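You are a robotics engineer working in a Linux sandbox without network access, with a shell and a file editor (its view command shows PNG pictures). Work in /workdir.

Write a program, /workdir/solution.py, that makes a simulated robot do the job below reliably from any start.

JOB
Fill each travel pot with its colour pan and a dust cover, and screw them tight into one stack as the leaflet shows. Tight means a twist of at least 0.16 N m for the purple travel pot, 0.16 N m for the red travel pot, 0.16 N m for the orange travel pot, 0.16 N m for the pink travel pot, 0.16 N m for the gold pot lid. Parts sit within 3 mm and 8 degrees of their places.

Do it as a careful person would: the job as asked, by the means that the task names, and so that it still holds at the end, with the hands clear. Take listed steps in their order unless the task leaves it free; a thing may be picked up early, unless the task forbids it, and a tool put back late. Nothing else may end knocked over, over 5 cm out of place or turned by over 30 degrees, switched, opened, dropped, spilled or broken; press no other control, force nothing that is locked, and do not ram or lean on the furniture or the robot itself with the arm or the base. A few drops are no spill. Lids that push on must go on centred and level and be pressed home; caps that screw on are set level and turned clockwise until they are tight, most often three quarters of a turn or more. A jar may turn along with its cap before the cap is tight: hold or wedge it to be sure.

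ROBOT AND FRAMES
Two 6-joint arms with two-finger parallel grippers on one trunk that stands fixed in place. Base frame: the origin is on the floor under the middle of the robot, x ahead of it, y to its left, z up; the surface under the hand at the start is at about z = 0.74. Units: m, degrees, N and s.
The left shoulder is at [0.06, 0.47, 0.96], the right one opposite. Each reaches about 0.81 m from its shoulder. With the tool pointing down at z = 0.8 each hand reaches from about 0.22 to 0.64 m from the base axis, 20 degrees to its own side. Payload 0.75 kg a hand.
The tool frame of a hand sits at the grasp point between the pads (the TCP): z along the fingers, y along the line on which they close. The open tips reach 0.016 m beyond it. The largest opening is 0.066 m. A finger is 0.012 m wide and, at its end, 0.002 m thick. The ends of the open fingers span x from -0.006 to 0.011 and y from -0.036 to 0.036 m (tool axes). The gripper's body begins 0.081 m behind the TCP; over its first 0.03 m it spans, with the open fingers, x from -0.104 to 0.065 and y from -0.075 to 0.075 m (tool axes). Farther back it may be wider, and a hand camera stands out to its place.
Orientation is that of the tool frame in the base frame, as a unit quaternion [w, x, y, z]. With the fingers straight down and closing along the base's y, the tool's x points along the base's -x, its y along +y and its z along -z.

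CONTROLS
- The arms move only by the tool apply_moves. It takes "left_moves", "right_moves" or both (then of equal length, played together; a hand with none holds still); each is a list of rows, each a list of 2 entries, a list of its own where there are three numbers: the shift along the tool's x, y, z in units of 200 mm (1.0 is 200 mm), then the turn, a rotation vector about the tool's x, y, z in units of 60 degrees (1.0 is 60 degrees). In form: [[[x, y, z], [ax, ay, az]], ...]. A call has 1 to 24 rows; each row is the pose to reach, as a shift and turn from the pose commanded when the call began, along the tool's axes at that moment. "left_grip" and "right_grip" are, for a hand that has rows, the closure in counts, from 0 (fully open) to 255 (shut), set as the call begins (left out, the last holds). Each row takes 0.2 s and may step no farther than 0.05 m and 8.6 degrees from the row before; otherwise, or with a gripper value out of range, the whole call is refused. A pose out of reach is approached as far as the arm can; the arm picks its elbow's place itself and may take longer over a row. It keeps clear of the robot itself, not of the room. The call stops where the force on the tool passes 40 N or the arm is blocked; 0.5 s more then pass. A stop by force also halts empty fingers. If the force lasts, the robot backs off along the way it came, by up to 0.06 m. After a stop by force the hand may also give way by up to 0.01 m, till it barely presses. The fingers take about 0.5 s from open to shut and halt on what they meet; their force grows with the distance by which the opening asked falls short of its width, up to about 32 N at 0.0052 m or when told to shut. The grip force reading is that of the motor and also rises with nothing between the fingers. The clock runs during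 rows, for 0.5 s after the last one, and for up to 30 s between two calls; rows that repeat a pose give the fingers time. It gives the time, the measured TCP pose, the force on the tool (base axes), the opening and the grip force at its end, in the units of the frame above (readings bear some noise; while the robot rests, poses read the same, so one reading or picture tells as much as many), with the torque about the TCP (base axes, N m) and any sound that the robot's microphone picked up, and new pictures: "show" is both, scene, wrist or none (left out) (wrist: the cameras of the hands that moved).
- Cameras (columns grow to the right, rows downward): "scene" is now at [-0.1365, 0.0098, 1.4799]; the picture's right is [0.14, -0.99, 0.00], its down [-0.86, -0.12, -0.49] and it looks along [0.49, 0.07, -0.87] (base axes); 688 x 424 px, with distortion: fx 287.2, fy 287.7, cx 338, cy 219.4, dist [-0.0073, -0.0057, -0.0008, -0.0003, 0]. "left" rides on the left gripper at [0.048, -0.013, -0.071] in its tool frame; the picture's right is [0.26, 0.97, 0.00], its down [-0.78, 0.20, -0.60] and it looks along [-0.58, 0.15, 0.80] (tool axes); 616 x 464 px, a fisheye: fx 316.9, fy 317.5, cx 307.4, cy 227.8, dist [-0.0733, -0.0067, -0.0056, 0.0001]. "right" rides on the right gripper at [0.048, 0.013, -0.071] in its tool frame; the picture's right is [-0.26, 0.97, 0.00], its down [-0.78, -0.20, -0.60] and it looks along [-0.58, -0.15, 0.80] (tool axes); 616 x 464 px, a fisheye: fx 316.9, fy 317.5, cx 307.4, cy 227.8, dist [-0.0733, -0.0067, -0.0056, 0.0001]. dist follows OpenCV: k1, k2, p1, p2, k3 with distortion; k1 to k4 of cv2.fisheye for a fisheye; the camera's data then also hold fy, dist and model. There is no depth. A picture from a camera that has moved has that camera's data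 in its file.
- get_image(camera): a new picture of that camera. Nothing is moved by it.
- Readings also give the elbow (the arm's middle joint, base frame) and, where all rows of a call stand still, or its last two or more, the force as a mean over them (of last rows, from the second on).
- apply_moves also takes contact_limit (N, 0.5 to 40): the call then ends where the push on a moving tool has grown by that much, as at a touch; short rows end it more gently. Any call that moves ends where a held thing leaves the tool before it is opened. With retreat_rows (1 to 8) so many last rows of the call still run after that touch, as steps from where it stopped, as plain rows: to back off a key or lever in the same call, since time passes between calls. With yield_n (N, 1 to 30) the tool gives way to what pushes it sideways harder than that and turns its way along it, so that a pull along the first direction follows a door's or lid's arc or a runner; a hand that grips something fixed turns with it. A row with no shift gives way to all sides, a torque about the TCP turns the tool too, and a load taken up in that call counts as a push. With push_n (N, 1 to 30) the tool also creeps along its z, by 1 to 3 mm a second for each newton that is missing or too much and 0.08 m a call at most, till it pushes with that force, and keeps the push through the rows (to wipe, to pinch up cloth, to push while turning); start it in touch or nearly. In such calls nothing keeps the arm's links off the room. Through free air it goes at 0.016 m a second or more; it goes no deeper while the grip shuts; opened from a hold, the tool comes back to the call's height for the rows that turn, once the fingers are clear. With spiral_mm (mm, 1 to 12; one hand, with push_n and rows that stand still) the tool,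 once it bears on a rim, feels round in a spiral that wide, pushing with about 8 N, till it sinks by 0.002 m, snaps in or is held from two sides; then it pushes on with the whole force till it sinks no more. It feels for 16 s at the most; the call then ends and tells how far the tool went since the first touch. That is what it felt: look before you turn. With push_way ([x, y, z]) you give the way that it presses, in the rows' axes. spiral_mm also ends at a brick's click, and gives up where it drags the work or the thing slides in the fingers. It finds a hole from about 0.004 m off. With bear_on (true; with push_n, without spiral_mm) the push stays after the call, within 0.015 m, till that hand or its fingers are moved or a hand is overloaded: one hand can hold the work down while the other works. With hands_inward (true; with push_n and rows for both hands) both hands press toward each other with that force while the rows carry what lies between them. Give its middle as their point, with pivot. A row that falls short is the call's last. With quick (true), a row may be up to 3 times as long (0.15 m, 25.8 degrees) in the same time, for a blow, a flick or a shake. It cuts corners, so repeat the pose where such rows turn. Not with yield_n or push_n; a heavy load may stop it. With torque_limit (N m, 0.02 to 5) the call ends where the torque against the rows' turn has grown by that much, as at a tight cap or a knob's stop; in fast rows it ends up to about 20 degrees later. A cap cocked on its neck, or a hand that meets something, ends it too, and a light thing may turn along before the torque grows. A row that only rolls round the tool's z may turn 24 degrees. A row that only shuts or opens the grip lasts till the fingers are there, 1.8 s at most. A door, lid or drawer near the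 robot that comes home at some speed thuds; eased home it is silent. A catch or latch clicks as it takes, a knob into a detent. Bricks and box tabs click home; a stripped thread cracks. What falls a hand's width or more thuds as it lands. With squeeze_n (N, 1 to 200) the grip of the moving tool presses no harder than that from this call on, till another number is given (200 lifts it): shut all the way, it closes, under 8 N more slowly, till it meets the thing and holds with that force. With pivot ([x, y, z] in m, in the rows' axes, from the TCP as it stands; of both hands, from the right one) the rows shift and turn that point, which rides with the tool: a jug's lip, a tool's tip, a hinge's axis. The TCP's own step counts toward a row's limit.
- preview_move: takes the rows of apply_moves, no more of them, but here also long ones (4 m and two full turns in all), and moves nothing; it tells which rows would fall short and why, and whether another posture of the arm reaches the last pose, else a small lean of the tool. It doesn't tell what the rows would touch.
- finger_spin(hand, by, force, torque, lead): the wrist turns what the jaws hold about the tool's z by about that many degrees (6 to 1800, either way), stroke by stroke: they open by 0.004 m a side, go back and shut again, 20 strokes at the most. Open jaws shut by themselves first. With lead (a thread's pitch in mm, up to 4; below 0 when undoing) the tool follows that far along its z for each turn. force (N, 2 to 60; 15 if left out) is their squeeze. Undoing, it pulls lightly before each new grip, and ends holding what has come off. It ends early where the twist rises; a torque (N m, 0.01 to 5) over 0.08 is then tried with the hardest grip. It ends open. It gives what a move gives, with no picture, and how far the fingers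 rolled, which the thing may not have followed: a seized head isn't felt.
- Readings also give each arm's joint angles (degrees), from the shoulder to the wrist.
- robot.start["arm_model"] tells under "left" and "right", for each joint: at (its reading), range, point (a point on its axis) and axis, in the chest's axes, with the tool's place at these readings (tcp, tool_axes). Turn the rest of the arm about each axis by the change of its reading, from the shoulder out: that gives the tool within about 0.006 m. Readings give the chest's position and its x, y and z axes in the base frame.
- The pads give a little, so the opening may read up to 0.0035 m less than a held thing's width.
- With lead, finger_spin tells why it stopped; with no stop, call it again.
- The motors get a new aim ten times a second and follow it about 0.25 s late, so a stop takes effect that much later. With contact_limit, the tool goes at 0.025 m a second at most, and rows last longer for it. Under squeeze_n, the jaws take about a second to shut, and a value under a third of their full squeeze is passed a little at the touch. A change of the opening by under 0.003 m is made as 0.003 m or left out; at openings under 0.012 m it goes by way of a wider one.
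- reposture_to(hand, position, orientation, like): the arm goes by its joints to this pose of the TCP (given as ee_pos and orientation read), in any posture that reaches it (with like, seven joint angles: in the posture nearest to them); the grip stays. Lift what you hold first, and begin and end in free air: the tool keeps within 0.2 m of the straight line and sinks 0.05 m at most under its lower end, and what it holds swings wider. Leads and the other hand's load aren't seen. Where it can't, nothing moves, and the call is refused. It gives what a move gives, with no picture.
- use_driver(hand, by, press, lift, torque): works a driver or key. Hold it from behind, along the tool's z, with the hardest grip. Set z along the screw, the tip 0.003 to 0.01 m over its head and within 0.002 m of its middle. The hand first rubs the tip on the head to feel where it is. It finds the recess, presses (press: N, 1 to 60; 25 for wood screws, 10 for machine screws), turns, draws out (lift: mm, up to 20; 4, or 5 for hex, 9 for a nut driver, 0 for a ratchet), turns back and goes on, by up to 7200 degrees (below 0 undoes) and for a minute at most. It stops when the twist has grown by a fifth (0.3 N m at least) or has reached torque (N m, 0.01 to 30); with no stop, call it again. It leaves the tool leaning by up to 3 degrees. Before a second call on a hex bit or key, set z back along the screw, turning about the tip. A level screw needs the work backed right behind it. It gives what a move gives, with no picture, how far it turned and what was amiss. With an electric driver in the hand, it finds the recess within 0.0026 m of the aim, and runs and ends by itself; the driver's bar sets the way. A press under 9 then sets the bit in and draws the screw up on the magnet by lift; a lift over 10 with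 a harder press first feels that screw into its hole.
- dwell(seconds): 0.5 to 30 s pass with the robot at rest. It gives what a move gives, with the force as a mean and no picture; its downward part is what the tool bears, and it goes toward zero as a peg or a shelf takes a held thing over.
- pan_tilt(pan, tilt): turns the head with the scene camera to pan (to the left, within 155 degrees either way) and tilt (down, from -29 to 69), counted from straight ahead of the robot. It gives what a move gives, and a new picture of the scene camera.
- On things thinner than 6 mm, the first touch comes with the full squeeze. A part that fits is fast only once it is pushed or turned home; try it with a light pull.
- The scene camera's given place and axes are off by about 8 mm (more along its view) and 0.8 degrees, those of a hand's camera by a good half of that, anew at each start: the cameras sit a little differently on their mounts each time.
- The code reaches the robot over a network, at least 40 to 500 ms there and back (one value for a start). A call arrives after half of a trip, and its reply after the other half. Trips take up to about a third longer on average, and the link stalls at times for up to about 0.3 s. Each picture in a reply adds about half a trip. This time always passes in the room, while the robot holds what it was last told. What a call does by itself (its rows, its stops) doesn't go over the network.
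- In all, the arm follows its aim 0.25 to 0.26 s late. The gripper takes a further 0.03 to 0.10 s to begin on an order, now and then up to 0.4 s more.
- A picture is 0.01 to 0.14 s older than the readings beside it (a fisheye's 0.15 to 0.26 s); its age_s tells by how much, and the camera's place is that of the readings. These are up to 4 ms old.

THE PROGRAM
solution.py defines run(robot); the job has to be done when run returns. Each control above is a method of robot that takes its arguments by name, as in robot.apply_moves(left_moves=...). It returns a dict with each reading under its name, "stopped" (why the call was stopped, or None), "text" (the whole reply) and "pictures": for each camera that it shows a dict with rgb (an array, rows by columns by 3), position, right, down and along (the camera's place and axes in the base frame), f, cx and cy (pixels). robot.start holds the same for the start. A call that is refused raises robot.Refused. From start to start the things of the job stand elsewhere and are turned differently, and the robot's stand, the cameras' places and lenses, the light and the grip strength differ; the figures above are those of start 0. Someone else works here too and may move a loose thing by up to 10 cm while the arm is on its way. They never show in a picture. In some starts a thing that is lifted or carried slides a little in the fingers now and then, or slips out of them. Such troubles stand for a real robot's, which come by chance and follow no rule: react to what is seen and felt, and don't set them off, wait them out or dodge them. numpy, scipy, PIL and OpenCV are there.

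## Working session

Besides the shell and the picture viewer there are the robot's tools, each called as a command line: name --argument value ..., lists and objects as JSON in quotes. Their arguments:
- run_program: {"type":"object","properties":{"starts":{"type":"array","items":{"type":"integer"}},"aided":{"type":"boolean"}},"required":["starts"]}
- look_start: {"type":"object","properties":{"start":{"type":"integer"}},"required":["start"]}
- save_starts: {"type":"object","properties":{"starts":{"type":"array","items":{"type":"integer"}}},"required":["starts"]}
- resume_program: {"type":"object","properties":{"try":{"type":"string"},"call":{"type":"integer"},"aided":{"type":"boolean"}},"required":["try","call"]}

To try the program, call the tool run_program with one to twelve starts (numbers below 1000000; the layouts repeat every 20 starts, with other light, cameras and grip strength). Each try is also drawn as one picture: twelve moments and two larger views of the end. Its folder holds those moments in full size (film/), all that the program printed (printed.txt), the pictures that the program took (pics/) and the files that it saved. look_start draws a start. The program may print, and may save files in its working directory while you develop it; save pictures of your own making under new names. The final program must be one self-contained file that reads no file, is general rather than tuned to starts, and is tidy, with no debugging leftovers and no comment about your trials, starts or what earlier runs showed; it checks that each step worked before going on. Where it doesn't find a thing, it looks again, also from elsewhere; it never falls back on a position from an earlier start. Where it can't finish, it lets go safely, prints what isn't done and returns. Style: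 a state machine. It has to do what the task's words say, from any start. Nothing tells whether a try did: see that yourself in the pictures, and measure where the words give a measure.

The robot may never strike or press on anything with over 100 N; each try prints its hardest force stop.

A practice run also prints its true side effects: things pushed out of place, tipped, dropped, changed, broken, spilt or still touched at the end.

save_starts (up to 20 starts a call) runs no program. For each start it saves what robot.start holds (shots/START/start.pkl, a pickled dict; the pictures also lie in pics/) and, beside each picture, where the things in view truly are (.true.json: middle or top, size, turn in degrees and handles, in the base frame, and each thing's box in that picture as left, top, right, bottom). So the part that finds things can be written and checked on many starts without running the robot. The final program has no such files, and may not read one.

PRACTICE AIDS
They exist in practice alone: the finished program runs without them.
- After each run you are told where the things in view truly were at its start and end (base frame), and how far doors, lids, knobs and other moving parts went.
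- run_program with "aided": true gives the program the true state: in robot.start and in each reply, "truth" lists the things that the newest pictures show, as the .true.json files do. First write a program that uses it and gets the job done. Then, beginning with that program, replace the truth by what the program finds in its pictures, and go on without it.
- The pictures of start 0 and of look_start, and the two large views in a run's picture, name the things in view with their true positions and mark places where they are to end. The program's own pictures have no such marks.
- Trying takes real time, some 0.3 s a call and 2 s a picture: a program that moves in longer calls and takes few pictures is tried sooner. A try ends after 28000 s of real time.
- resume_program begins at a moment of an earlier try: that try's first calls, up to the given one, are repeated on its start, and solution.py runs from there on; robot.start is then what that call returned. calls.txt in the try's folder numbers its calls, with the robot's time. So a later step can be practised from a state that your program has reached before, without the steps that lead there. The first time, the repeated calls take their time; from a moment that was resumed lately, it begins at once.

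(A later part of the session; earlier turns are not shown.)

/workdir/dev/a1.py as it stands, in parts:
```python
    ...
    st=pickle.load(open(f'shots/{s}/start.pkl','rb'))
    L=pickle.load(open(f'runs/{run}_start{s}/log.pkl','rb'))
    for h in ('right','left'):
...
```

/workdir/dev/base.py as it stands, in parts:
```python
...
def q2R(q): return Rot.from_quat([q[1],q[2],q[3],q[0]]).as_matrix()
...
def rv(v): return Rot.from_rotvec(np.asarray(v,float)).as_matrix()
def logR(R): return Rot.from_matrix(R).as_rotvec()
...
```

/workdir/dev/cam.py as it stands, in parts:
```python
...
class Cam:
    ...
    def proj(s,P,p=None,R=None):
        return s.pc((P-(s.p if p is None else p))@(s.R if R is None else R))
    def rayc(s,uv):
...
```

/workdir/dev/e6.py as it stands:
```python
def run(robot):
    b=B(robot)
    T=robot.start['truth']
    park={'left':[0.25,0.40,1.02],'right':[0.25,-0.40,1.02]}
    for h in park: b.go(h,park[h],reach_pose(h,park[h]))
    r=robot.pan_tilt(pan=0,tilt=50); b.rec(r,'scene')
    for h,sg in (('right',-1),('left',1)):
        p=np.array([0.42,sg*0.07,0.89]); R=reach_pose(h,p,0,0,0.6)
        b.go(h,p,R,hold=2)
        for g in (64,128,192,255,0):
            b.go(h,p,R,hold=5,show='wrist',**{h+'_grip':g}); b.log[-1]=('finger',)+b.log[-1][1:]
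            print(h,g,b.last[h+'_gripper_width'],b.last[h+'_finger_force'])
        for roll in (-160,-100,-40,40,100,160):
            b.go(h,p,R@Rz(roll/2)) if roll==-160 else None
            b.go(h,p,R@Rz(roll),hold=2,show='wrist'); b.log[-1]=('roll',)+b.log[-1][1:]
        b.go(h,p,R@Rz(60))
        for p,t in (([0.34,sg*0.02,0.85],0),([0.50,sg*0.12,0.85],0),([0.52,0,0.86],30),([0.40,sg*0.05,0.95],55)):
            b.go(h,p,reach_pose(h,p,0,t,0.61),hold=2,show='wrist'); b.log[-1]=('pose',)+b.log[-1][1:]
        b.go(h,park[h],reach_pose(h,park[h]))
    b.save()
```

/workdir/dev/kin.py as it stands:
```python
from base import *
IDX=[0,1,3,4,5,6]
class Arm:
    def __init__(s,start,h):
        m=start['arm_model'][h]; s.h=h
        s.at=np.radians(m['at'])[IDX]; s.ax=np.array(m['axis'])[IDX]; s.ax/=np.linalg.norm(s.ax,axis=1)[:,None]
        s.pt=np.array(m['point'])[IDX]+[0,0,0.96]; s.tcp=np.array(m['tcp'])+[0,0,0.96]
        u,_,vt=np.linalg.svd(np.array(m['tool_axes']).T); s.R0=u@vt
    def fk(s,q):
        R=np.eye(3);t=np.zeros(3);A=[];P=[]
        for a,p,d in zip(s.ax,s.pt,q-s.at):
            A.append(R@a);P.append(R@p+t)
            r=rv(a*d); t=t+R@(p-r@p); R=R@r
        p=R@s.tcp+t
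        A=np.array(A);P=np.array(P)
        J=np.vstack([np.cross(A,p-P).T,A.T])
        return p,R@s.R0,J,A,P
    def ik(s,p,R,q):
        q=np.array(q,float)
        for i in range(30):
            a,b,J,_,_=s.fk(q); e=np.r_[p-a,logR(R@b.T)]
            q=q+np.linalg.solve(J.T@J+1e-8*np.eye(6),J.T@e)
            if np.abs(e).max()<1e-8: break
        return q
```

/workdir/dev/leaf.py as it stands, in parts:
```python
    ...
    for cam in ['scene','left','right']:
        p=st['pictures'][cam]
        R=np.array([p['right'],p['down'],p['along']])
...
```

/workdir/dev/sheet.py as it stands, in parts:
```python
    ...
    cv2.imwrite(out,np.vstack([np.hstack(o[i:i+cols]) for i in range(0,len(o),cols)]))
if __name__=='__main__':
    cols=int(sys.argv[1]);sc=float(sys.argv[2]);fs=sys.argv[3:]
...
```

View /workdir/view/a.png

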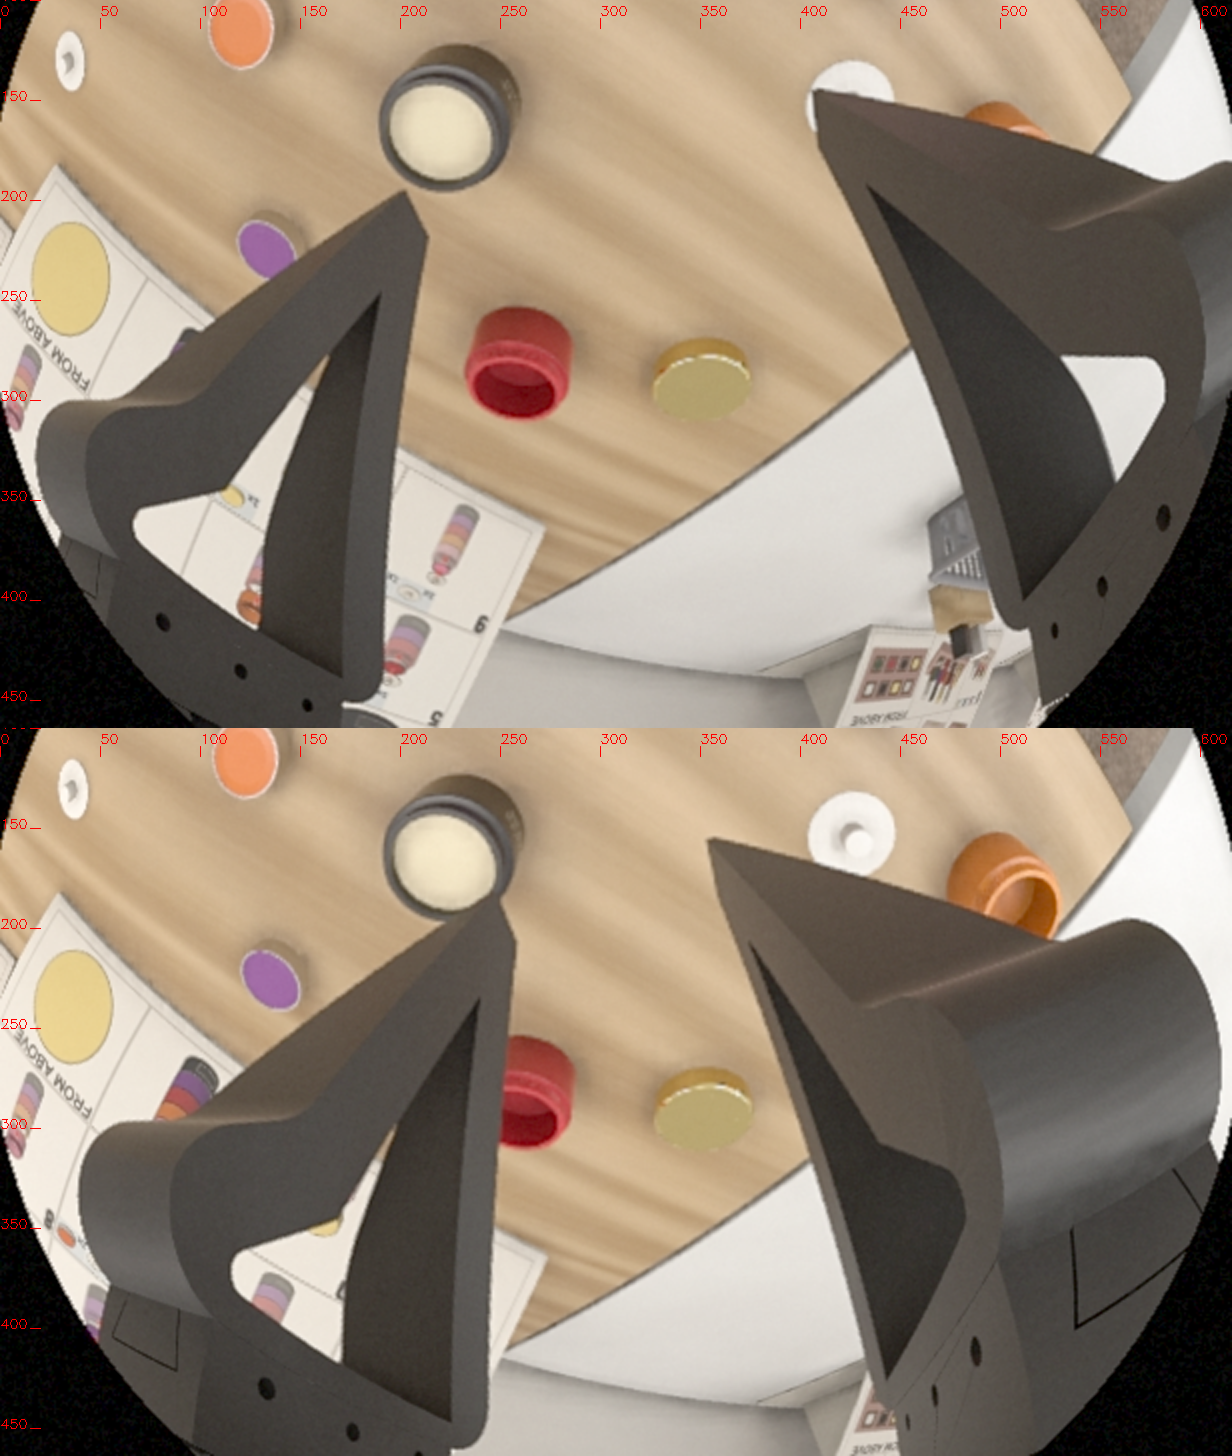

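```bash
cd /workdir; cat > dev/ba1.py <<'E'
import sys,json; sys.path.insert(0,'dev')
from cam import *
from kin import *
from scipy.optimize import least_squares
from scipy.sparse import lil_matrix
DIM=dict(pot_rn=0.022,pot_ri=0.019,pot_h=0.0315,pot_hb=0.0255,pot_r=0.025,pan_r=0.0175,pan_h=0.011,cov_r=0.0185,cov_h=0.001,lid_r=0.025)
def shape(kind,D):
    if kind in('pot','black'):
        solid=[(0,D['pot_r'],0,D['pot_hb']),(D['pot_ri'],D['pot_rn'],0,D['pot_h'])]
        c=[(D['pot_rn'],D['pot_h']),(D['pot_ri'],D['pot_h']),(D['pot_r'],D['pot_hb']),(D['pot_r'],0)]
        return c,solid
    if kind=='pan': return [(D['pan_r'],D['pan_h'])],[]
    if kind=='cover': return [(D['cov_r'],D['cov_h'])],[(0,0.006,0,0.010)]
def kind_of(n):
    return 'black' if 'black' in n else 'pot' if 'travel' in n else 'pan' if 'colour pan' in n else 'cover' if 'cover' in n else None
def model(kind,D,C,n=60):
    cs,solid=shape(kind,D); a=np.linspace(0,2*np.pi,n,endpoint=False)
    cid=np.repeat(np.arange(len(cs)),n); ang=np.tile(a,len(cs)); rz=np.array(cs)[cid]
    P=np.stack([rz[:,0]*np.cos(ang),rz[:,0]*np.sin(ang),rz[:,1]],-1)
    d=C-P; d/=np.linalg.norm(d,axis=1)[:,None]
    Q=P[:,None]+d[:,None]*np.linspace(0.001,0.045,45)[None,:,None]; rr=np.hypot(Q[...,0],Q[...,1]); ok=np.ones(len(P),bool)
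    for r0,r1,z0,z1 in solid: ok&=~((rr>r0-0.0003*(r0==0))&(rr<r1+0.0000)&(Q[...,2]>z0)&(Q[...,2]<z1)).any(1)
    facing=(d[:,0]*np.cos(ang)+d[:,1]*np.sin(ang))
    if kind in('pot','black'):
        ok&=~((cid==3)&(facing<0.15))
        ok&=~((cid==2)&(facing>0.0))
        # rim outer: only where it is the silhouette against the table
        t=(D['pot_h']-D['pot_hb'])/d[:,2]; sh=np.hypot(P[:,0]-d[:,0]*t,P[:,1]-d[:,1]*t)
        ok&=~((cid==0)&((facing>0)|(sh<D['pot_r']+0.0005)))
        if kind=='black': ok&=cid!=1
    return cid[ok],ang[ok]
def points(kind,D,cid,ang):
    rz=np.array(shape(kind,D)[0])[cid]
    return np.stack([rz[:,0]*np.cos(ang),rz[:,0]*np.sin(ang),rz[:,1]],-1)
def prep(C):
    im=C.rgb.astype('f4'); C.im=cv2.GaussianBlur(im,(0,0),0.7)
    g=cv2.GaussianBlur(im,(0,0),1.2); gx=cv2.Sobel(g,-1,1,0)/8;gy=cv2.Sobel(g,-1,0,1)/8
    C.S=np.stack([(gx*gx).sum(2),(gx*gy).sum(2),(gy*gy).sum(2)],-1)
def samp(im,uv): return cv2.remap(im,uv[...,0].astype('f4'),uv[...,1].astype('f4'),cv2.INTER_LINEAR,borderMode=cv2.BORDER_REPLICATE)
def edge(C,uv,nr,L,mode='grad'):
    t=np.arange(-L-1,L+1.01,0.5); pr=samp(C.im,uv[:,None]+nr[:,None]*t[None,:,None])
    if mode=='ridge':
        m=pr.min(2); g=m[:,2:-2]*1.0-0.25*(m[:,:-4]+m[:,4:]); g=g-g.min(1)[:,None]
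    else: g=np.linalg.norm(pr[:,3:-1]-pr[:,1:-3],axis=2)
    t=t[2:-2]; k=np.argmax(g*np.exp(-0.5*(t/L)**2),1); i=np.arange(len(uv))
    for _ in range(2):
        k=np.clip(k,1,len(t)-2); k=k+np.argmax(np.stack([g[i,k-1],g[i,k],g[i,k+1]],1),1)-1
    ok=(k>0)&(k<len(t)-1); k=np.clip(k,1,len(t)-2); a,b,c=g[i,k-1],g[i,k],g[i,k+1]
    off=t[k]+0.25*np.clip((a-c)/np.minimum(a-2*b+c,-1e-6),-1,1)
    return off,b*ok
def normals(C,P,ang,p,R):
    uv=C.proj(P,p,R); T=np.stack([-np.sin(ang),np.cos(ang),0*ang],-1); t=C.proj(P+T*1e-4,p,R)-uv; t/=np.linalg.norm(t,axis=1)[:,None]
    return uv,np.stack([-t[:,1],t[:,0]],-1)
def fmask(rgbs):
    m=np.percentile(np.array([r.max(2) for r in rgbs]),85,axis=0)<75
    m=cv2.morphologyEx(m.astype('u1'),cv2.MORPH_OPEN,np.ones((3,3)))
    return cv2.dilate(m,np.ones((11,11)))>0
def free(C,uv):
    u=np.round(uv).astype(int); ok=(u[:,0]>4)&(u[:,0]<611)&(u[:,1]>4)&(u[:,1]<459)
    ok[ok]=~C.mask[u[ok,1],u[ok,0]]; return ok
def coarse(C,objs,p,R,L):
    out=[]
    for k,(kind,xy) in enumerate(objs):
        o=np.r_[xy,0.74]; c=(o-p)@R
        if c[2]<0.5*np.linalg.norm(c) or np.linalg.norm(c)>0.42 or (p-o)[2]/np.linalg.norm(c)<0.35: continue
        cid,ang=model(kind,DIM,p-o,36); uv,nr=normals(C,points(kind,DIM,cid,ang)+o,ang,p,R)
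        if free(C,uv).mean()<0.8: continue
        out.append((uv,nr))
    if not out: return None
    uv=np.concatenate([o[0] for o in out]);nr=np.concatenate([o[1] for o in out])
    return out
def shift(C,uv,nr,L):
    g=np.mgrid[-L:L+1,-L:L+1].reshape(2,-1).T[:,::-1]
    S=samp(C.S,uv[:,None]+g[None]); v=np.sqrt(np.maximum(S[...,0]*nr[:,:1]**2+2*S[...,1]*nr[:,:1]*nr[:,1:]+S[...,2]*nr[:,1:]**2,0))
    w=np.sqrt(np.maximum(S[...,0]*nr[:,1:]**2-2*S[...,1]*nr[:,:1]*nr[:,1:]+S[...,2]*nr[:,:1]**2,0))
    sc=np.minimum(np.maximum(v-w,0),10).mean(0); k=sc.argmax(); return g[k],sc[k]
def pnp(C,P,uv,nr,p,R,p0,R0,w=1):
    def res(x):
        pp=p+x[:3];RR=rv(x[3:])@R
        return np.r_[((C.proj(P,pp,RR)-uv)*nr).sum(1)*w,(pp-p0)/0.01,logR(RR@R0.T)/0.05]
    x=least_squares(res,np.zeros(6),loss='soft_l1',f_scale=0.7).x
    return p+x[:3],rv(x[3:])@R
def measure(C,objs,p,R,L):
    obs=[]
    for k,(kind,xy) in enumerate(objs):
        o=np.r_[xy,0.74]; c=(o-p)@R
        if c[2]<0.5*np.linalg.norm(c) or np.linalg.norm(c)>0.42 or (p-o)[2]/np.linalg.norm(c)<0.35: continue
        cid,ang=model(kind,DIM,p-o,int(np.clip(8/np.linalg.norm(c),20,60))); P=points(kind,DIM,cid,ang)+o
        uv,nr=normals(C,P,ang,p,R); ok=free(C,uv)
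        if ok.mean()<0.6: continue
        off,s=edge(C,uv,nr,L,'ridge' if kind=='pan' else 'grad'); ok&=s>5
        obs.append((k,cid[ok],ang[ok],(uv+nr*off[:,None])[ok],nr[ok],P[ok]))
    return obs
def load(run,s,h):
    L=pickle.load(open(f'runs/{run}_start{s}/log.pkl','rb'))
    T={}
    for t,r,c in L:
        for x in r.get('truth') or []:
            if kind_of(x['name']): T[tuple(x['centre'])]=x
    objs=[(kind_of(x['name']),np.array(x['centre'][:2])) for x in T.values()]
    V=[]
    for t,r,c in L:
        if h in r.get('pictures',{}) and r[h+'_gripper_width']>0.065:
            C=Cam(r['pictures'][h]);C.r=r;C.cmd=c[h];prep(C);V.append(C)
    m=fmask([C.rgb for C in V])
    for C in V: C.mask=m
    return objs,V
def init(C,objs):
    p,R=C.p,C.R
    for L in (22,6):
        out=coarse(C,objs,p,R,L)
        if out is None or len(out)<3: return False
        # per-object shift -> pnp
        P=[];U=[];N=[]
        for uv,nr in out:
            d,sc=shift(C,uv,nr,L)
            if sc<3.5: continue
            c=uv.mean(0); ray=R@C.rayc(c); X=p+ray*(0.75-p[2])/ray[2]
            P+=[X,X];U+=[c+d,c+d];N+=[[1,0],[0,1]]
        if len(P)<6: return False
        p,R=pnp(C,np.array(P),np.array(U),np.array(N),p,R,C.p,C.R,0.7)
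    for L in (4,3):
        obs=measure(C,objs,p,R,L)
        p,R=pnp(C,np.concatenate([o[5] for o in obs]),np.concatenate([o[3] for o in obs]),np.concatenate([o[4] for o in obs]),p,R,C.p,C.R)
    C.tp,C.tR=p,R; return True
def bundle(V,objs,freeD=(),lens=True):
    objs0=[o[1].copy() for o in objs]; objs=list(objs); f0=V[0].f.copy();c0=V[0].c.copy(); D=dict(DIM); ln=np.zeros(4);k0=V[0].k.copy()
    for it in range(2):
        O=[measure(C,objs,C.tp,C.tR,2.5) for C in V]
        no=len(objs);nd=len(freeD); ng=2*no+nd+4
        def res_view(i,x,g):
            C=V[i]; DD=dict(D)
            for n,v in zip(freeD,g[2*no:2*no+nd]): DD[n]=D[n]+v
            l=ln+g[-4:]; C.f=f0*(1+l[0]); C.c=c0+l[1:3]*317; C.k=k0+[l[3],0,0,0]
            P=np.concatenate([points(objs[o[0]][0],DD,o[1],o[2])+np.r_[objs[o[0]][1]+g[2*o[0]:2*o[0]+2],0.74] for o in O[i]])
            return ((C.proj(P,C.tp+x[:3],rv(x[3:])@C.tR)-np.concatenate([o[3] for o in O[i]]))*np.concatenate([o[4] for o in O[i]])).sum(1)
        X=np.zeros((len(V),6));g=np.zeros(ng)
        for gi in range(3):
            n=ng+6*len(V);H=np.zeros((n,n));b=np.zeros(n);rs=[]
            for i in range(len(V)):
                r=res_view(i,X[i],g); J=np.zeros((len(r),ng+6)); seen={o[0] for o in O[i]}
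                for j in range(ng):
                    if j<2*no and j//2 not in seen: continue
                    e=np.zeros(ng);e[j]=1e-6;J[:,j]=(res_view(i,X[i],g+e)-r)/1e-6
                for j in range(6):
                    e=np.zeros(6);e[j]=1e-6;J[:,ng+j]=(res_view(i,X[i]+e,g)-r)/1e-6
                w=1/(1+(r/0.5)**2)/0.8**2; idx=np.r_[np.arange(ng),ng+6*i+np.arange(6)]
                H[np.ix_(idx,idx)]+=J.T@(J*w[:,None]);b[idx]+=J.T@(w*r);rs.append(r)
            pw=np.r_[np.full(2*no,1/0.0003**2),np.full(nd,1/0.002**2),np.full(4,1/(0.02 if lens else 1e-6)**2),np.full(6*len(V),1/0.1**2)]
            pr=np.r_[(np.array([o[1] for o in objs])-objs0).ravel()+g[:2*no],g[2*no:2*no+nd],ln+g[-4:],X.ravel()]
            d=-np.linalg.solve(H+np.diag(pw),b+pw*pr); g+=d[:ng];X+=d[ng:].reshape(-1,6)
        for C,x in zip(V,X): C.tp=C.tp+x[:3];C.tR=rv(x[3:])@C.tR
        objs=[(k,xy+g[2*i:2*i+2]) for i,(k,xy) in enumerate(objs)]; ln=ln+g[-4:]
        for n,v in zip(freeD,g[2*no:2*no+nd]): D[n]+=v
        for C in V: C.f=f0*(1+ln[0]);C.c=c0+ln[1:3]*317;C.k=k0+[ln[3],0,0,0]
    for C,r,o in zip(V,rs,O): C.med=np.median(abs(r));C.nobj=len(o)
    return objs,D,ln
if __name__=='__main__':
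    out={}
    for run,s in [('004',0),('004',5)]+[('009',s) for s in (1,2,3,4,7,10,11,14,15,19)]:
        for h in ('right','left'):
            objs,V=load(run,s,h); V=[C for C in V if init(C,objs)]
            fd=[k for k in DIM if k not in('lid_r','cov_h')]
            o2,D,ln=bundle(V,objs,fd)
            print(s,h,len(V),'med %.2f max %.2f'%(np.median([C.med for C in V]),max(C.med for C in V)),' '.join('%.2f'%(D[k]*1000) for k in fd),'lens',np.round(ln*[100,317,317,100],2),flush=True)
            out[s,h]=dict(objs=o2,ln=ln,V=[dict(tp=C.tp,tR=C.tR,p=C.p,R=C.R,med=C.med,nobj=C.nobj,r={k:v for k,v in C.r.items() if k not in('pictures','truth')},cmd=C.cmd) for C in V])
    print(fd)
    pickle.dump(out,open('dev/ba1.pkl','wb'))
E
time python3 dev/ba1.py
```

```text
0 right 14 med 0.15 max 0.25 21.77 19.29 31.16 24.48 24.83 17.59 10.59 18.53 lens [ 0.2   1.19  0.15 -0.12]
0 left 16 med 0.14 max 0.22 21.88 19.24 31.06 24.58 24.79 17.55 10.46 18.55 lens [-0.06  0.46  0.57  0.03]
5 right 12 med 0.14 max 0.17 21.36 19.28 31.16 24.32 24.85 17.54 10.72 18.55 lens [-0.07  1.16  1.19  0.08]
5 left 10 med 0.15 max 0.18 21.82 19.27 31.08 24.37 24.83 17.34 10.97 18.57 lens [ 0.04  0.54  0.24 -0.02]
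1 right 11 med 0.16 max 0.22 21.67 19.18 31.18 24.40 24.84 17.67 10.40 18.68 lens [-0.2   0.61  0.63  0.1 ]
1 left 10 med 0.18 max 0.21 20.04 19.14 31.16 24.66 24.76 17.62 10.38 18.71 lens [-0.23  1.92 -0.27 -0.03]
2 right 11 med 0.18 max 0.31 20.39 18.97 31.31 24.41 24.75 17.43 10.36 18.63 lens [-0.38  1.34 -0.17  0.06]
2 left 7 med 0.68 max 0.76 21.37 19.18 31.71 25.54 24.57 17.57 11.08 18.60 lens [-0.25  1.9  -1.07 -0.23]
3 right 9 med 0.16 max 0.18 21.75 19.32 31.17 24.56 24.89 17.53 10.56 18.57 lens [ 0.02  0.79  0.42 -0.01]
3 left 9 med 0.16 max 0.17 21.31 19.28 31.31 24.44 24.78 17.83 11.00 18.63 lens [-0.37  0.65 -0.66 -0.03]
4 right 10 med 0.14 max 0.23 20.88 19.18 31.14 23.85 25.01 17.54 11.03 18.57 lens [ 0.27  0.75  0.53 -0.07]
4 left 10 med 0.14 max 0.19 21.95 19.24 31.02 24.23 24.85 17.53 10.87 18.58 lens [-0.08  1.09  0.03 -0.06]
7 right 11 med 0.15 max 0.25 20.86 19.13 31.42 24.42 24.84 17.56 10.43 18.57 lens [ 0.02  1.07 -0.67 -0.12]
7 left 9 med 0.15 max 0.30 21.70 19.28 30.89 24.15 24.87 17.67 10.30 18.53 lens [ 0.19  0.57  0.82 -0.05]
10 right 11 med 0.17 max 0.21 20.69 19.20 31.32 24.14 24.92 17.69 10.53 18.66 lens [ 0.16  1.2  -0.33 -0.12]
10 left 10 med 0.18 max 0.33 20.79 19.08 31.21 24.15 24.93 17.70 11.38 18.64 lens [-0.02  0.55 -0.04 -0.04]
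11 right 9 med 0.13 max 0.17 21.49 19.31 31.46 24.89 24.79 17.63 11.12 18.54 lens [-0.07  0.55  0.55 -0.  ]
11 left 9 med 0.16 max 0.32 21.50 19.20 31.01 24.58 24.77 17.76 10.44 18.68 lens [ 0.46  0.42  0.78 -0.16]
14 right 10 med 0.14 max 0.19 21.48 19.24 31.16 24.25 24.94 17.56 10.33 18.61 lens [ 0.25  0.72  0.3  -0.1 ]
14 left 8 med 0.16 max 0.37 21.75 19.22 31.10 24.52 24.77 17.53 10.18 18.68 lens [0.03 0.87 1.12 0.01]
15 right 9 med 0.15 max 0.18 21.72 19.05 31.19 24.81 24.77 17.62 10.47 18.58 lens [ 0.34  0.93  1.03 -0.05]
15 left 9 med 0.15 max 0.46 22.10 19.21 30.62 24.21 24.89 17.75 10.29 18.62 lens [ 0.28  1.12  0.77 -0.06]
19 right 11 med 0.16 max 0.25 19.53 19.01 31.37 24.55 24.84 17.56 10.37 18.71 lens [-0.31  0.98 -0.34  0.  ]
19 left 11 med 0.17 max 0.22 21.76 19.21 31.24 24.65 24.86 17.62 10.82 18.61 lens [-0.07  1.01  0.41  0.01]
['pot_rn', 'pot_ri', 'pot_h', 'pot_hb', 'pot_r', 'pan_r', 'pan_h', 'cov_r']
real	0m25.428s
user	0m25.408s
sys	0m0.423s
```

```bash
cd /workdir; cat > dev/ba2.py <<'E'
import sys; sys.path.insert(0,'dev')
from kin import *
from scipy.optimize import least_squares
out=pickle.load(open('dev/ba1.pkl','rb'))
def fk0(h,q):
    sg=1 if h=='right' else -1
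    ax=np.array([[0,0,sg],[0,1,0],[0,1,0],[0,0,sg],[0,1,0],[0,0,sg]],float); y=-0.47*sg
    pt=np.array([[0.06,y,0.912],[0.06,y,0.96],[0.11955,y,1.26],[0.11955,y,1.46],[0.11955,y,1.56],[0.11955,y,1.6648]])
    A=Arm.__new__(Arm);A.at=np.zeros(6);A.ax=ax;A.pt=pt;A.tcp=np.array([0.11955,y,1.7597]);A.R0=np.eye(3)
    return A
M={}
for h in ('left','right'):
    ms=[];
    for (s,hh),d in out.items():
        if hh!=h: continue
        for v in d['V']:
            R=q2R(v['r'][h+'_orientation']);t=np.array(v['r'][h+'_ee_pos'])
            ms.append(np.r_[R.T@(v['p']-t),logR(R.T@v['R'])])
    m=np.mean(ms,0);M[h]=(m[:3],rv(m[3:]));print(h,m,np.std(ms,0),'\n',rv(m[3:]))
rows={}
for (s,h),d in out.items():
    A=fk0(h,None); Jm=[];E=[];info=[]
    for v in d['V']:
        if v['med']>0.3 or v['nobj']<3: continue
        r=v['r'];R=v['R']@M[h][1].T; t=v['p']-R@M[h][0]
        q=A.ik(t,R,np.radians(r[h+'_joint angles'])[IDX]); _,_,J,ax,P=A.fk(q)
        Jc=np.vstack([np.cross(ax,v['p']-P).T,ax.T])
        e=np.r_[v['tp']-v['p'],logR(v['tR']@v['R'].T)]
        Jmount=np.block([[R,np.zeros((3,3))],[np.zeros((3,3)),R]])
        info.append(dict(Jc=Jc,Jm=Jmount,e=e,q=q,ax=ax,P=P,t=t,R=R,qr=np.radians(r[h+'_joint angles'])[IDX],qc=A.ik(*v['cmd'],q)))
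    rows[s,h]=info
pickle.dump(rows,open('dev/ba2.pkl','wb'))
print('q-qr',np.degrees(np.mean([i['q']-i['qr'] for r in rows.values() for i in r],0)),np.degrees(np.std([i['q']-i['qr'] for r in rows.values() for i in r],0)))
W=np.array([1/0.0005]*3+[1/0.003]*3)
for k,info in rows.items():
    if len(info)<6: continue
    J=np.vstack([np.hstack([i['Jc'],i['Jm']])*W[:,None] for i in info]);e=np.concatenate([i['e']*W for i in info])
    pr=np.r_[[1/0.03]*6,[1/0.004]*3,[1/0.01]*3]
    x=np.linalg.solve(J.T@J+np.diag(pr**2),J.T@e); r=((e-J@x).reshape(-1,6)/W)
    print(k,len(info),'dq',np.round(np.degrees(x[:6]),1),'m',np.round(x[6:9]*1000,1),np.round(np.degrees(x[9:]),1),'res',np.round(r[:,:3].std(0)*1000,1),np.round(np.degrees(r[:,3:].std(0)),2))
E
python3 dev/ba2.py
```

```text
left [ 0.0481 -0.0126 -0.0706 -0.5437 -0.4184  1.2637] [0.0007 0.0006 0.0003 0.0013 0.0011 0.0011] 
 [[ 0.2565 -0.7757 -0.5767]
 [ 0.9665  0.2059  0.153 ]
 [ 0.0001 -0.5966  0.8025]]
right [ 0.0481  0.0127 -0.0711 -0.4483 -0.5819  1.7589] [0.0002 0.0002 0.0002 0.0012 0.0014 0.0011] 
 [[-0.2555 -0.776  -0.5767]
 [ 0.9668 -0.2052 -0.1524]
 [-0.0001 -0.5965  0.8026]]
q-qr [-0.004   0.0152 -0.016   0.1177 -0.0092 -0.0803] [0.0557 0.1156 0.2157 1.8545 0.1345 1.8543]
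(0, 'right') 14 dq [ 0.4  0.2 -0.8 -1.3  1.2  2.7] m [-5.4 -2.   4.5] [-0.1  0.5  0.3] res [0.4 0.4 0.3] [0.16 0.1  0.05]
(0, 'left') 16 dq [-0.3 -0.5  1.   0.9 -1.3 -0.5] m [-2.1 -1.3  3.7] [-0.1  0.3  0.1] res [0.6 0.6 0.4] [0.16 0.13 0.07]
(5, 'right') 12 dq [-1.8 -1.5  1.6  5.6 -1.6 -0.3] m [-2.6  2.2  5.2] [-0.4 -0.5 -0.1] res [2.1 1.4 0.8] [0.17 0.19 0.13]
(5, 'left') 10 dq [-1.7 -0.7  0.7  4.2  0.6  0.5] m [ 0.4 -2.6 -1.2] [-0.1  0.1 -0. ] res [0.7 0.4 0.5] [0.11 0.29 0.06]
(1, 'right') 11 dq [ 0.1 -1.4  2.1  1.  -2.4  1.7] m [-1.2 -2.4  1.4] [-0.5 -0.3  0.2] res [0.9 0.9 0.5] [0.11 0.08 0.1 ]
(1, 'left') 10 dq [-0.1  0.1 -0.4  0.3  0.5  2.4] m [-1.4 -2.5 -5.4] [-0.7 -0.3 -0.2] res [1.1 0.9 0.7] [0.23 0.22 0.22]
(2, 'right') 10 dq [ 0.4 -0.8  1.3 -0.2 -1.7 -0.7] m [-0.6  0.3  4.3] [-0.6  0.3 -0.1] res [1.2 0.7 0.7] [0.21 0.24 0.17]
(3, 'right') 9 dq [ 0.2  1.2 -1.5 -1.5  1.4 -0.3] m [-0.3  0.4 -2. ] [-0.3 -0.1 -0. ] res [0.3 0.4 0.2] [0.07 0.08 0.03]
(3, 'left') 9 dq [ 1.  -0.9  2.5 -1.1 -3.2  2.5] m [-2.7  3.1 -9.2] [-0.   0.1 -0.3] res [0.5 0.7 0.6] [0.14 0.25 0.09]
(4, 'right') 10 dq [ 1.5  1.4 -1.4 -5.   0.7  2.1] m [ 2.2  4.8 -7.4] [-0.3 -0.6  0.2] res [0.6 0.5 0.8] [0.13 0.1  0.04]
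(4, 'left') 10 dq [-0.1  0.4 -0.5  0.2  0.4 -1. ] m [-6.5 -3.1 -4.3] [-0.4 -0.3  0.2] res [0.3 0.3 0.1] [0.07 0.08 0.05]
(7, 'right') 11 dq [ 2.4  0.7 -0.7 -6.4 -0.2 -0.5] m [5.6 4.2 1.9] [-0.2 -0.2 -0.1] res [0.5 0.4 0.6] [0.18 0.18 0.15]
(7, 'left') 8 dq [-0.8 -2.2  1.9  3.2 -1.8 -0.5] m [2.3 1.  4.3] [-0.2 -0.4  0. ] res [0.4 0.6 0.2] [0.09 0.07 0.1 ]
(10, 'right') 11 dq [-0.2 -0.3  0.6  0.7 -1.  -4.1] m [1.6 3.6 3.2] [-0.5  0.3 -0.5] res [0.7 0.7 0.6] [0.28 0.13 0.17]
(10, 'left') 8 dq [ 0.   0.1 -0.  -0.4  0.2 -1.5] m [-0.5  1.2 -2.1] [-0.2  0.1  0.1] res [0.4 0.3 0.3] [0.09 0.09 0.07]
(11, 'right') 9 dq [-0.3 -0.3  0.5  0.9 -0.7 -2.4] m [-6.5 -6.   2.4] [-0.6 -0.4 -0.2] res [0.2 0.1 0.1] [0.05 0.07 0.03]
(11, 'left') 8 dq [-0.7 -0.5  0.5  1.4  0.2 -0.8] m [-1.5 -0.4 -3.1] [-0.4 -0.5  0.1] res [0.9 0.7 0.3] [0.11 0.06 0.06]
(14, 'right') 10 dq [ 1.3  0.5 -0.5 -3.4 -0.1  0.7] m [ 5.4  1.  -4. ] [ 0.  -0.2  0.1] res [0.4 0.4 0.4] [0.08 0.05 0.05]
(14, 'left') 7 dq [ 1.8  2.  -2.1 -5.9  1.2  7. ] m [ 1.4 -2.6 -3.6] [-0.8  0.5 -0.7] res [1.1 1.6 1.4] [0.34 0.23 0.11]
(15, 'right') 9 dq [ 0.1  0.5 -0.6 -1.   0.5  2.9] m [ 0.1 -5.7 -4.7] [-0.  -0.   0.4] res [0.4 0.4 0.2] [0.08 0.1  0.05]
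(15, 'left') 8 dq [ 0.8  1.3 -1.6 -2.6  1.3 -1.6] m [-1.2  2.2  1.7] [-0.6  0.1  0.1] res [0.3 0.2 0.5] [0.13 0.08 0.07]
(19, 'right') 11 dq [ 0.1  0.1  0.4 -0.3 -0.4 -0.9] m [-6.   3.4 -1.8] [ 0.   0.1 -0.2] res [0.6 0.3 1.2] [0.16 0.23 0.04]
(19, 'left') 11 dq [-0.  -0.  -0.2  0.5  0.3  1.9] m [-2.1 -2.4  4. ] [-0.7 -0.1 -0.2] res [0.4 0.3 0.3] [0.09 0.13 0.02]
```

```bash
cd /workdir; ls; ls dev runs; cat dev/base.py; cat dev/kin.py; cat dev/cam.py
```

```text
dev
pics
runs
shots
solution.py
start0
view
dev:
a1.py
a2.py
ba1.pkl
ba1.py
ba2.pkl
ba2.py
base.py
cam.py
e1.py
e2.py
e3.py
e4.py
e5.py
e6.py
kin.py
leaf.py
overview.py
plot.py
sheet.py

runs:
002_start1
003_start0
004_start0
004_start5
005_start1
006_start1
007_start1
008_start1
009_start1
009_start10
009_start11
009_start14
009_start15
009_start19
009_start2
009_start3
009_start4
009_start7
import numpy as np, cv2, pickle, time
from scipy.spatial.transform import Rotation as Rot

def q2R(q): return Rot.from_quat([q[1],q[2],q[3],q[0]]).as_matrix()
def R2q(R):
    q=Rot.from_matrix(R).as_quat(); return [q[3],q[0],q[1],q[2]]
def rv(v): return Rot.from_rotvec(np.asarray(v,float)).as_matrix()
def logR(R): return Rot.from_matrix(R).as_rotvec()
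DOWN=np.diag([-1.,1.,-1.])
def Rz(d): return rv([0,0,np.radians(d)])
def Ry(d): return rv([0,np.radians(d),0])
def Rx(d): return rv([np.radians(d),0,0])
np.set_printoptions(precision=4,suppress=True,linewidth=200)

class B:
    def __init__(s,robot):
        s.r=robot; s.last=robot.start; s.log=[]
        s.cmd={h:s.pose(h) for h in ('left','right')}
    def pose(s,h): return np.array(s.last[h+'_ee_pos']),q2R(s.last[h+'_orientation'])
    def rec(s,r,tag=''):
        s.last=r; s.log.append((tag,r,{h:s.cmd[h] for h in s.cmd})); return r
    def go(s,h,p,R,step=0.03,ang=7,hold=0,**kw):
        while True:
            p0,R0=s.cmd[h]
            d=R0.T@(np.asarray(p)-p0); w=logR(R0.T@R)
            n=max(1,int(np.ceil(max(np.linalg.norm(d)/step,np.degrees(np.linalg.norm(w))/ang))))
            m=min(n,24-hold)
            rows=[[list(d*(i+1)/n/0.2),list(np.degrees(w)*(i+1)/n/60)] for i in range(m)]
            if m==n: rows+=[rows[-1]]*hold
            k=dict(kw)
            if m<n: k.pop('show',None)
            r=s.r.apply_moves(**{h+'_moves':rows},**k)
            s.cmd[h]=(p0+R0@d*m/n,R0@rv(w*m/n))
            s.rec(r,'go')
            if r['stopped']:
                print('STOP',r['stopped']); s.cmd[h]=s.pose(h); return r
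            if m==n: return r
    def save(s,name='log.pkl'):
        pickle.dump(s.log,open(name,'wb'))
SH={'left':np.array([0.06,0.47,0.96]),'right':np.array([0.06,-0.47,0.96])}
def reach_pose(h,p,roll=0,tilt=None,lim=0.58):
    p=np.asarray(p,float); d=p-SH[h]; az=np.degrees(np.arctan2(d[1],d[0]))
    for t in ([tilt] if tilt is not None else range(0,70,2)):
        R=Rz(az)@Ry(-t)@DOWN@Rz(roll)
        if np.linalg.norm(p-0.2*R[:,2]-SH[h])<lim: return R
    return None
def truth(r):
    t=r.get('truth')
    return t
def find(r,name):
    for t in r.get('truth') or []:
        if name in t['name']: return t
def brief(b,h,tag='',names=()):
    r=b.last; pm,Rm=b.pose(h)
    s=f"[{r['clock']}] {tag} p {pm} e {(pm-b.cmd[h][0])*1000} de {np.round(np.degrees(logR(Rm@b.cmd[h][1].T)),1)} F {r[h+'_wrist_force']} M {r[h+'_moment']} w {r[h+'_gripper_width']} gf {r[h+'_finger_force']} q7 {r[h+'_joint angles'][6]}"
    for n in names:
        t=find(r,n)
        if t: s+=f"\n      {n}: {t['centre']} yaw {t['yaw']} tilt {t['tilt']} z {t['foot_top_z']}"
    extra=[l for l in r['text'].split('\n') if not l.startswith(('left_','right_','clock','chest','head','left joints','right joints'))]
    print(s, extra if extra else '', r['stopped'] or '')
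def servo(b,h,p,R,n=4,tol=0.0007,**kw):
    b.go(h,p,R,hold=1,**kw)
    for i in range(n):
        pm,Rm=b.pose(h); e=np.asarray(p)-pm
        if np.linalg.norm(e)<tol: break
        b.go(h,b.cmd[h][0]+e*0.8,rv(0.7*logR(R@Rm.T))@b.cmd[h][1],hold=1)
def snap(b,cam):
    r=b.r.get_image(camera=cam); 
    if 'clock' not in r:
        r={**b.last,**r}
    return b.rec(r,'snap')
from base import *
IDX=[0,1,3,4,5,6]
class Arm:
    def __init__(s,start,h):
        m=start['arm_model'][h]; s.h=h
        s.at=np.radians(m['at'])[IDX]; s.ax=np.array(m['axis'])[IDX]; s.ax/=np.linalg.norm(s.ax,axis=1)[:,None]
        s.pt=np.array(m['point'])[IDX]+[0,0,0.96]; s.tcp=np.array(m['tcp'])+[0,0,0.96]
        u,_,vt=np.linalg.svd(np.array(m['tool_axes']).T); s.R0=u@vt
    def fk(s,q):
        R=np.eye(3);t=np.zeros(3);A=[];P=[]
        for a,p,d in zip(s.ax,s.pt,q-s.at):
            A.append(R@a);P.append(R@p+t)
            r=rv(a*d); t=t+R@(p-r@p); R=R@r
        p=R@s.tcp+t
        A=np.array(A);P=np.array(P)
        J=np.vstack([np.cross(A,p-P).T,A.T])
        return p,R@s.R0,J,A,P
    def ik(s,p,R,q):
        q=np.array(q,float)
        for i in range(30):
            a,b,J,_,_=s.fk(q); e=np.r_[p-a,logR(R@b.T)]
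            q=q+np.linalg.solve(J.T@J+1e-8*np.eye(6),J.T@e)
            if np.abs(e).max()<1e-8: break
        return q
import numpy as np, cv2
from base import *
class Cam:
    def __init__(s,p):
        s.rgb=p['rgb']; s.p=np.array(p['position'],float)
        u,_,vt=np.linalg.svd(np.array([p['right'],p['down'],p['along']]).T); s.R=u@vt
        s.f=np.array([p['f'],p['fy']]); s.c=np.array([p['cx'],p['cy']]); s.k=np.array(p['dist']); s.fish=p['model']=='fisheye'
    def pc(s,c):
        k=s.k
        if s.fish:
            r=np.hypot(c[...,0],c[...,1])+1e-12;t=np.arctan2(r,c[...,2]);t2=t*t
            g=t*(1+t2*(k[0]+t2*(k[1]+t2*(k[2]+t2*k[3]))))/r
            return c[...,:2]*g[...,None]*s.f+s.c
        x=c[...,0]/c[...,2];y=c[...,1]/c[...,2];r2=x*x+y*y;g=1+r2*(k[0]+r2*(k[1]+r2*k[4]))
        return np.stack([x*g+2*k[2]*x*y+k[3]*(r2+2*x*x),y*g+k[2]*(r2+2*y*y)+2*k[3]*x*y],-1)*s.f+s.c
    def proj(s,P,p=None,R=None):
        return s.pc((P-(s.p if p is None else p))@(s.R if R is None else R))
    def rayc(s,uv):
        m=(np.asarray(uv,float)-s.c)/s.f;k=s.k
        if s.fish:
            td=np.linalg.norm(m,axis=-1)+1e-12;t=td.copy()
            for _ in range(12):
                t2=t*t;t=td/(1+t2*(k[0]+t2*(k[1]+t2*(k[2]+t2*k[3]))))
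            return np.concatenate([m*(np.sin(t)/td)[...,None],np.cos(t)[...,None]],-1)
        x=m.copy()
        for _ in range(6):
            x=x+(uv-s.pc(np.concatenate([x,np.ones_like(x[...,:1])],-1)))/s.f
        d=np.concatenate([x,np.ones_like(x[...,:1])],-1); return d/np.linalg.norm(d,axis=-1,keepdims=True)
def circ(c,r,n=72):
    a=np.linspace(0,2*np.pi,n,endpoint=False)
    return np.asarray(c)+r*np.stack([np.cos(a),np.sin(a),0*a],-1)
def draw(im,uv,col,sc=1,closed=True):
    cv2.polylines(im,[np.round(((uv+0.5)*sc-0.5)*16).astype(np.int32)],closed,col,1,cv2.LINE_AA,4)
```

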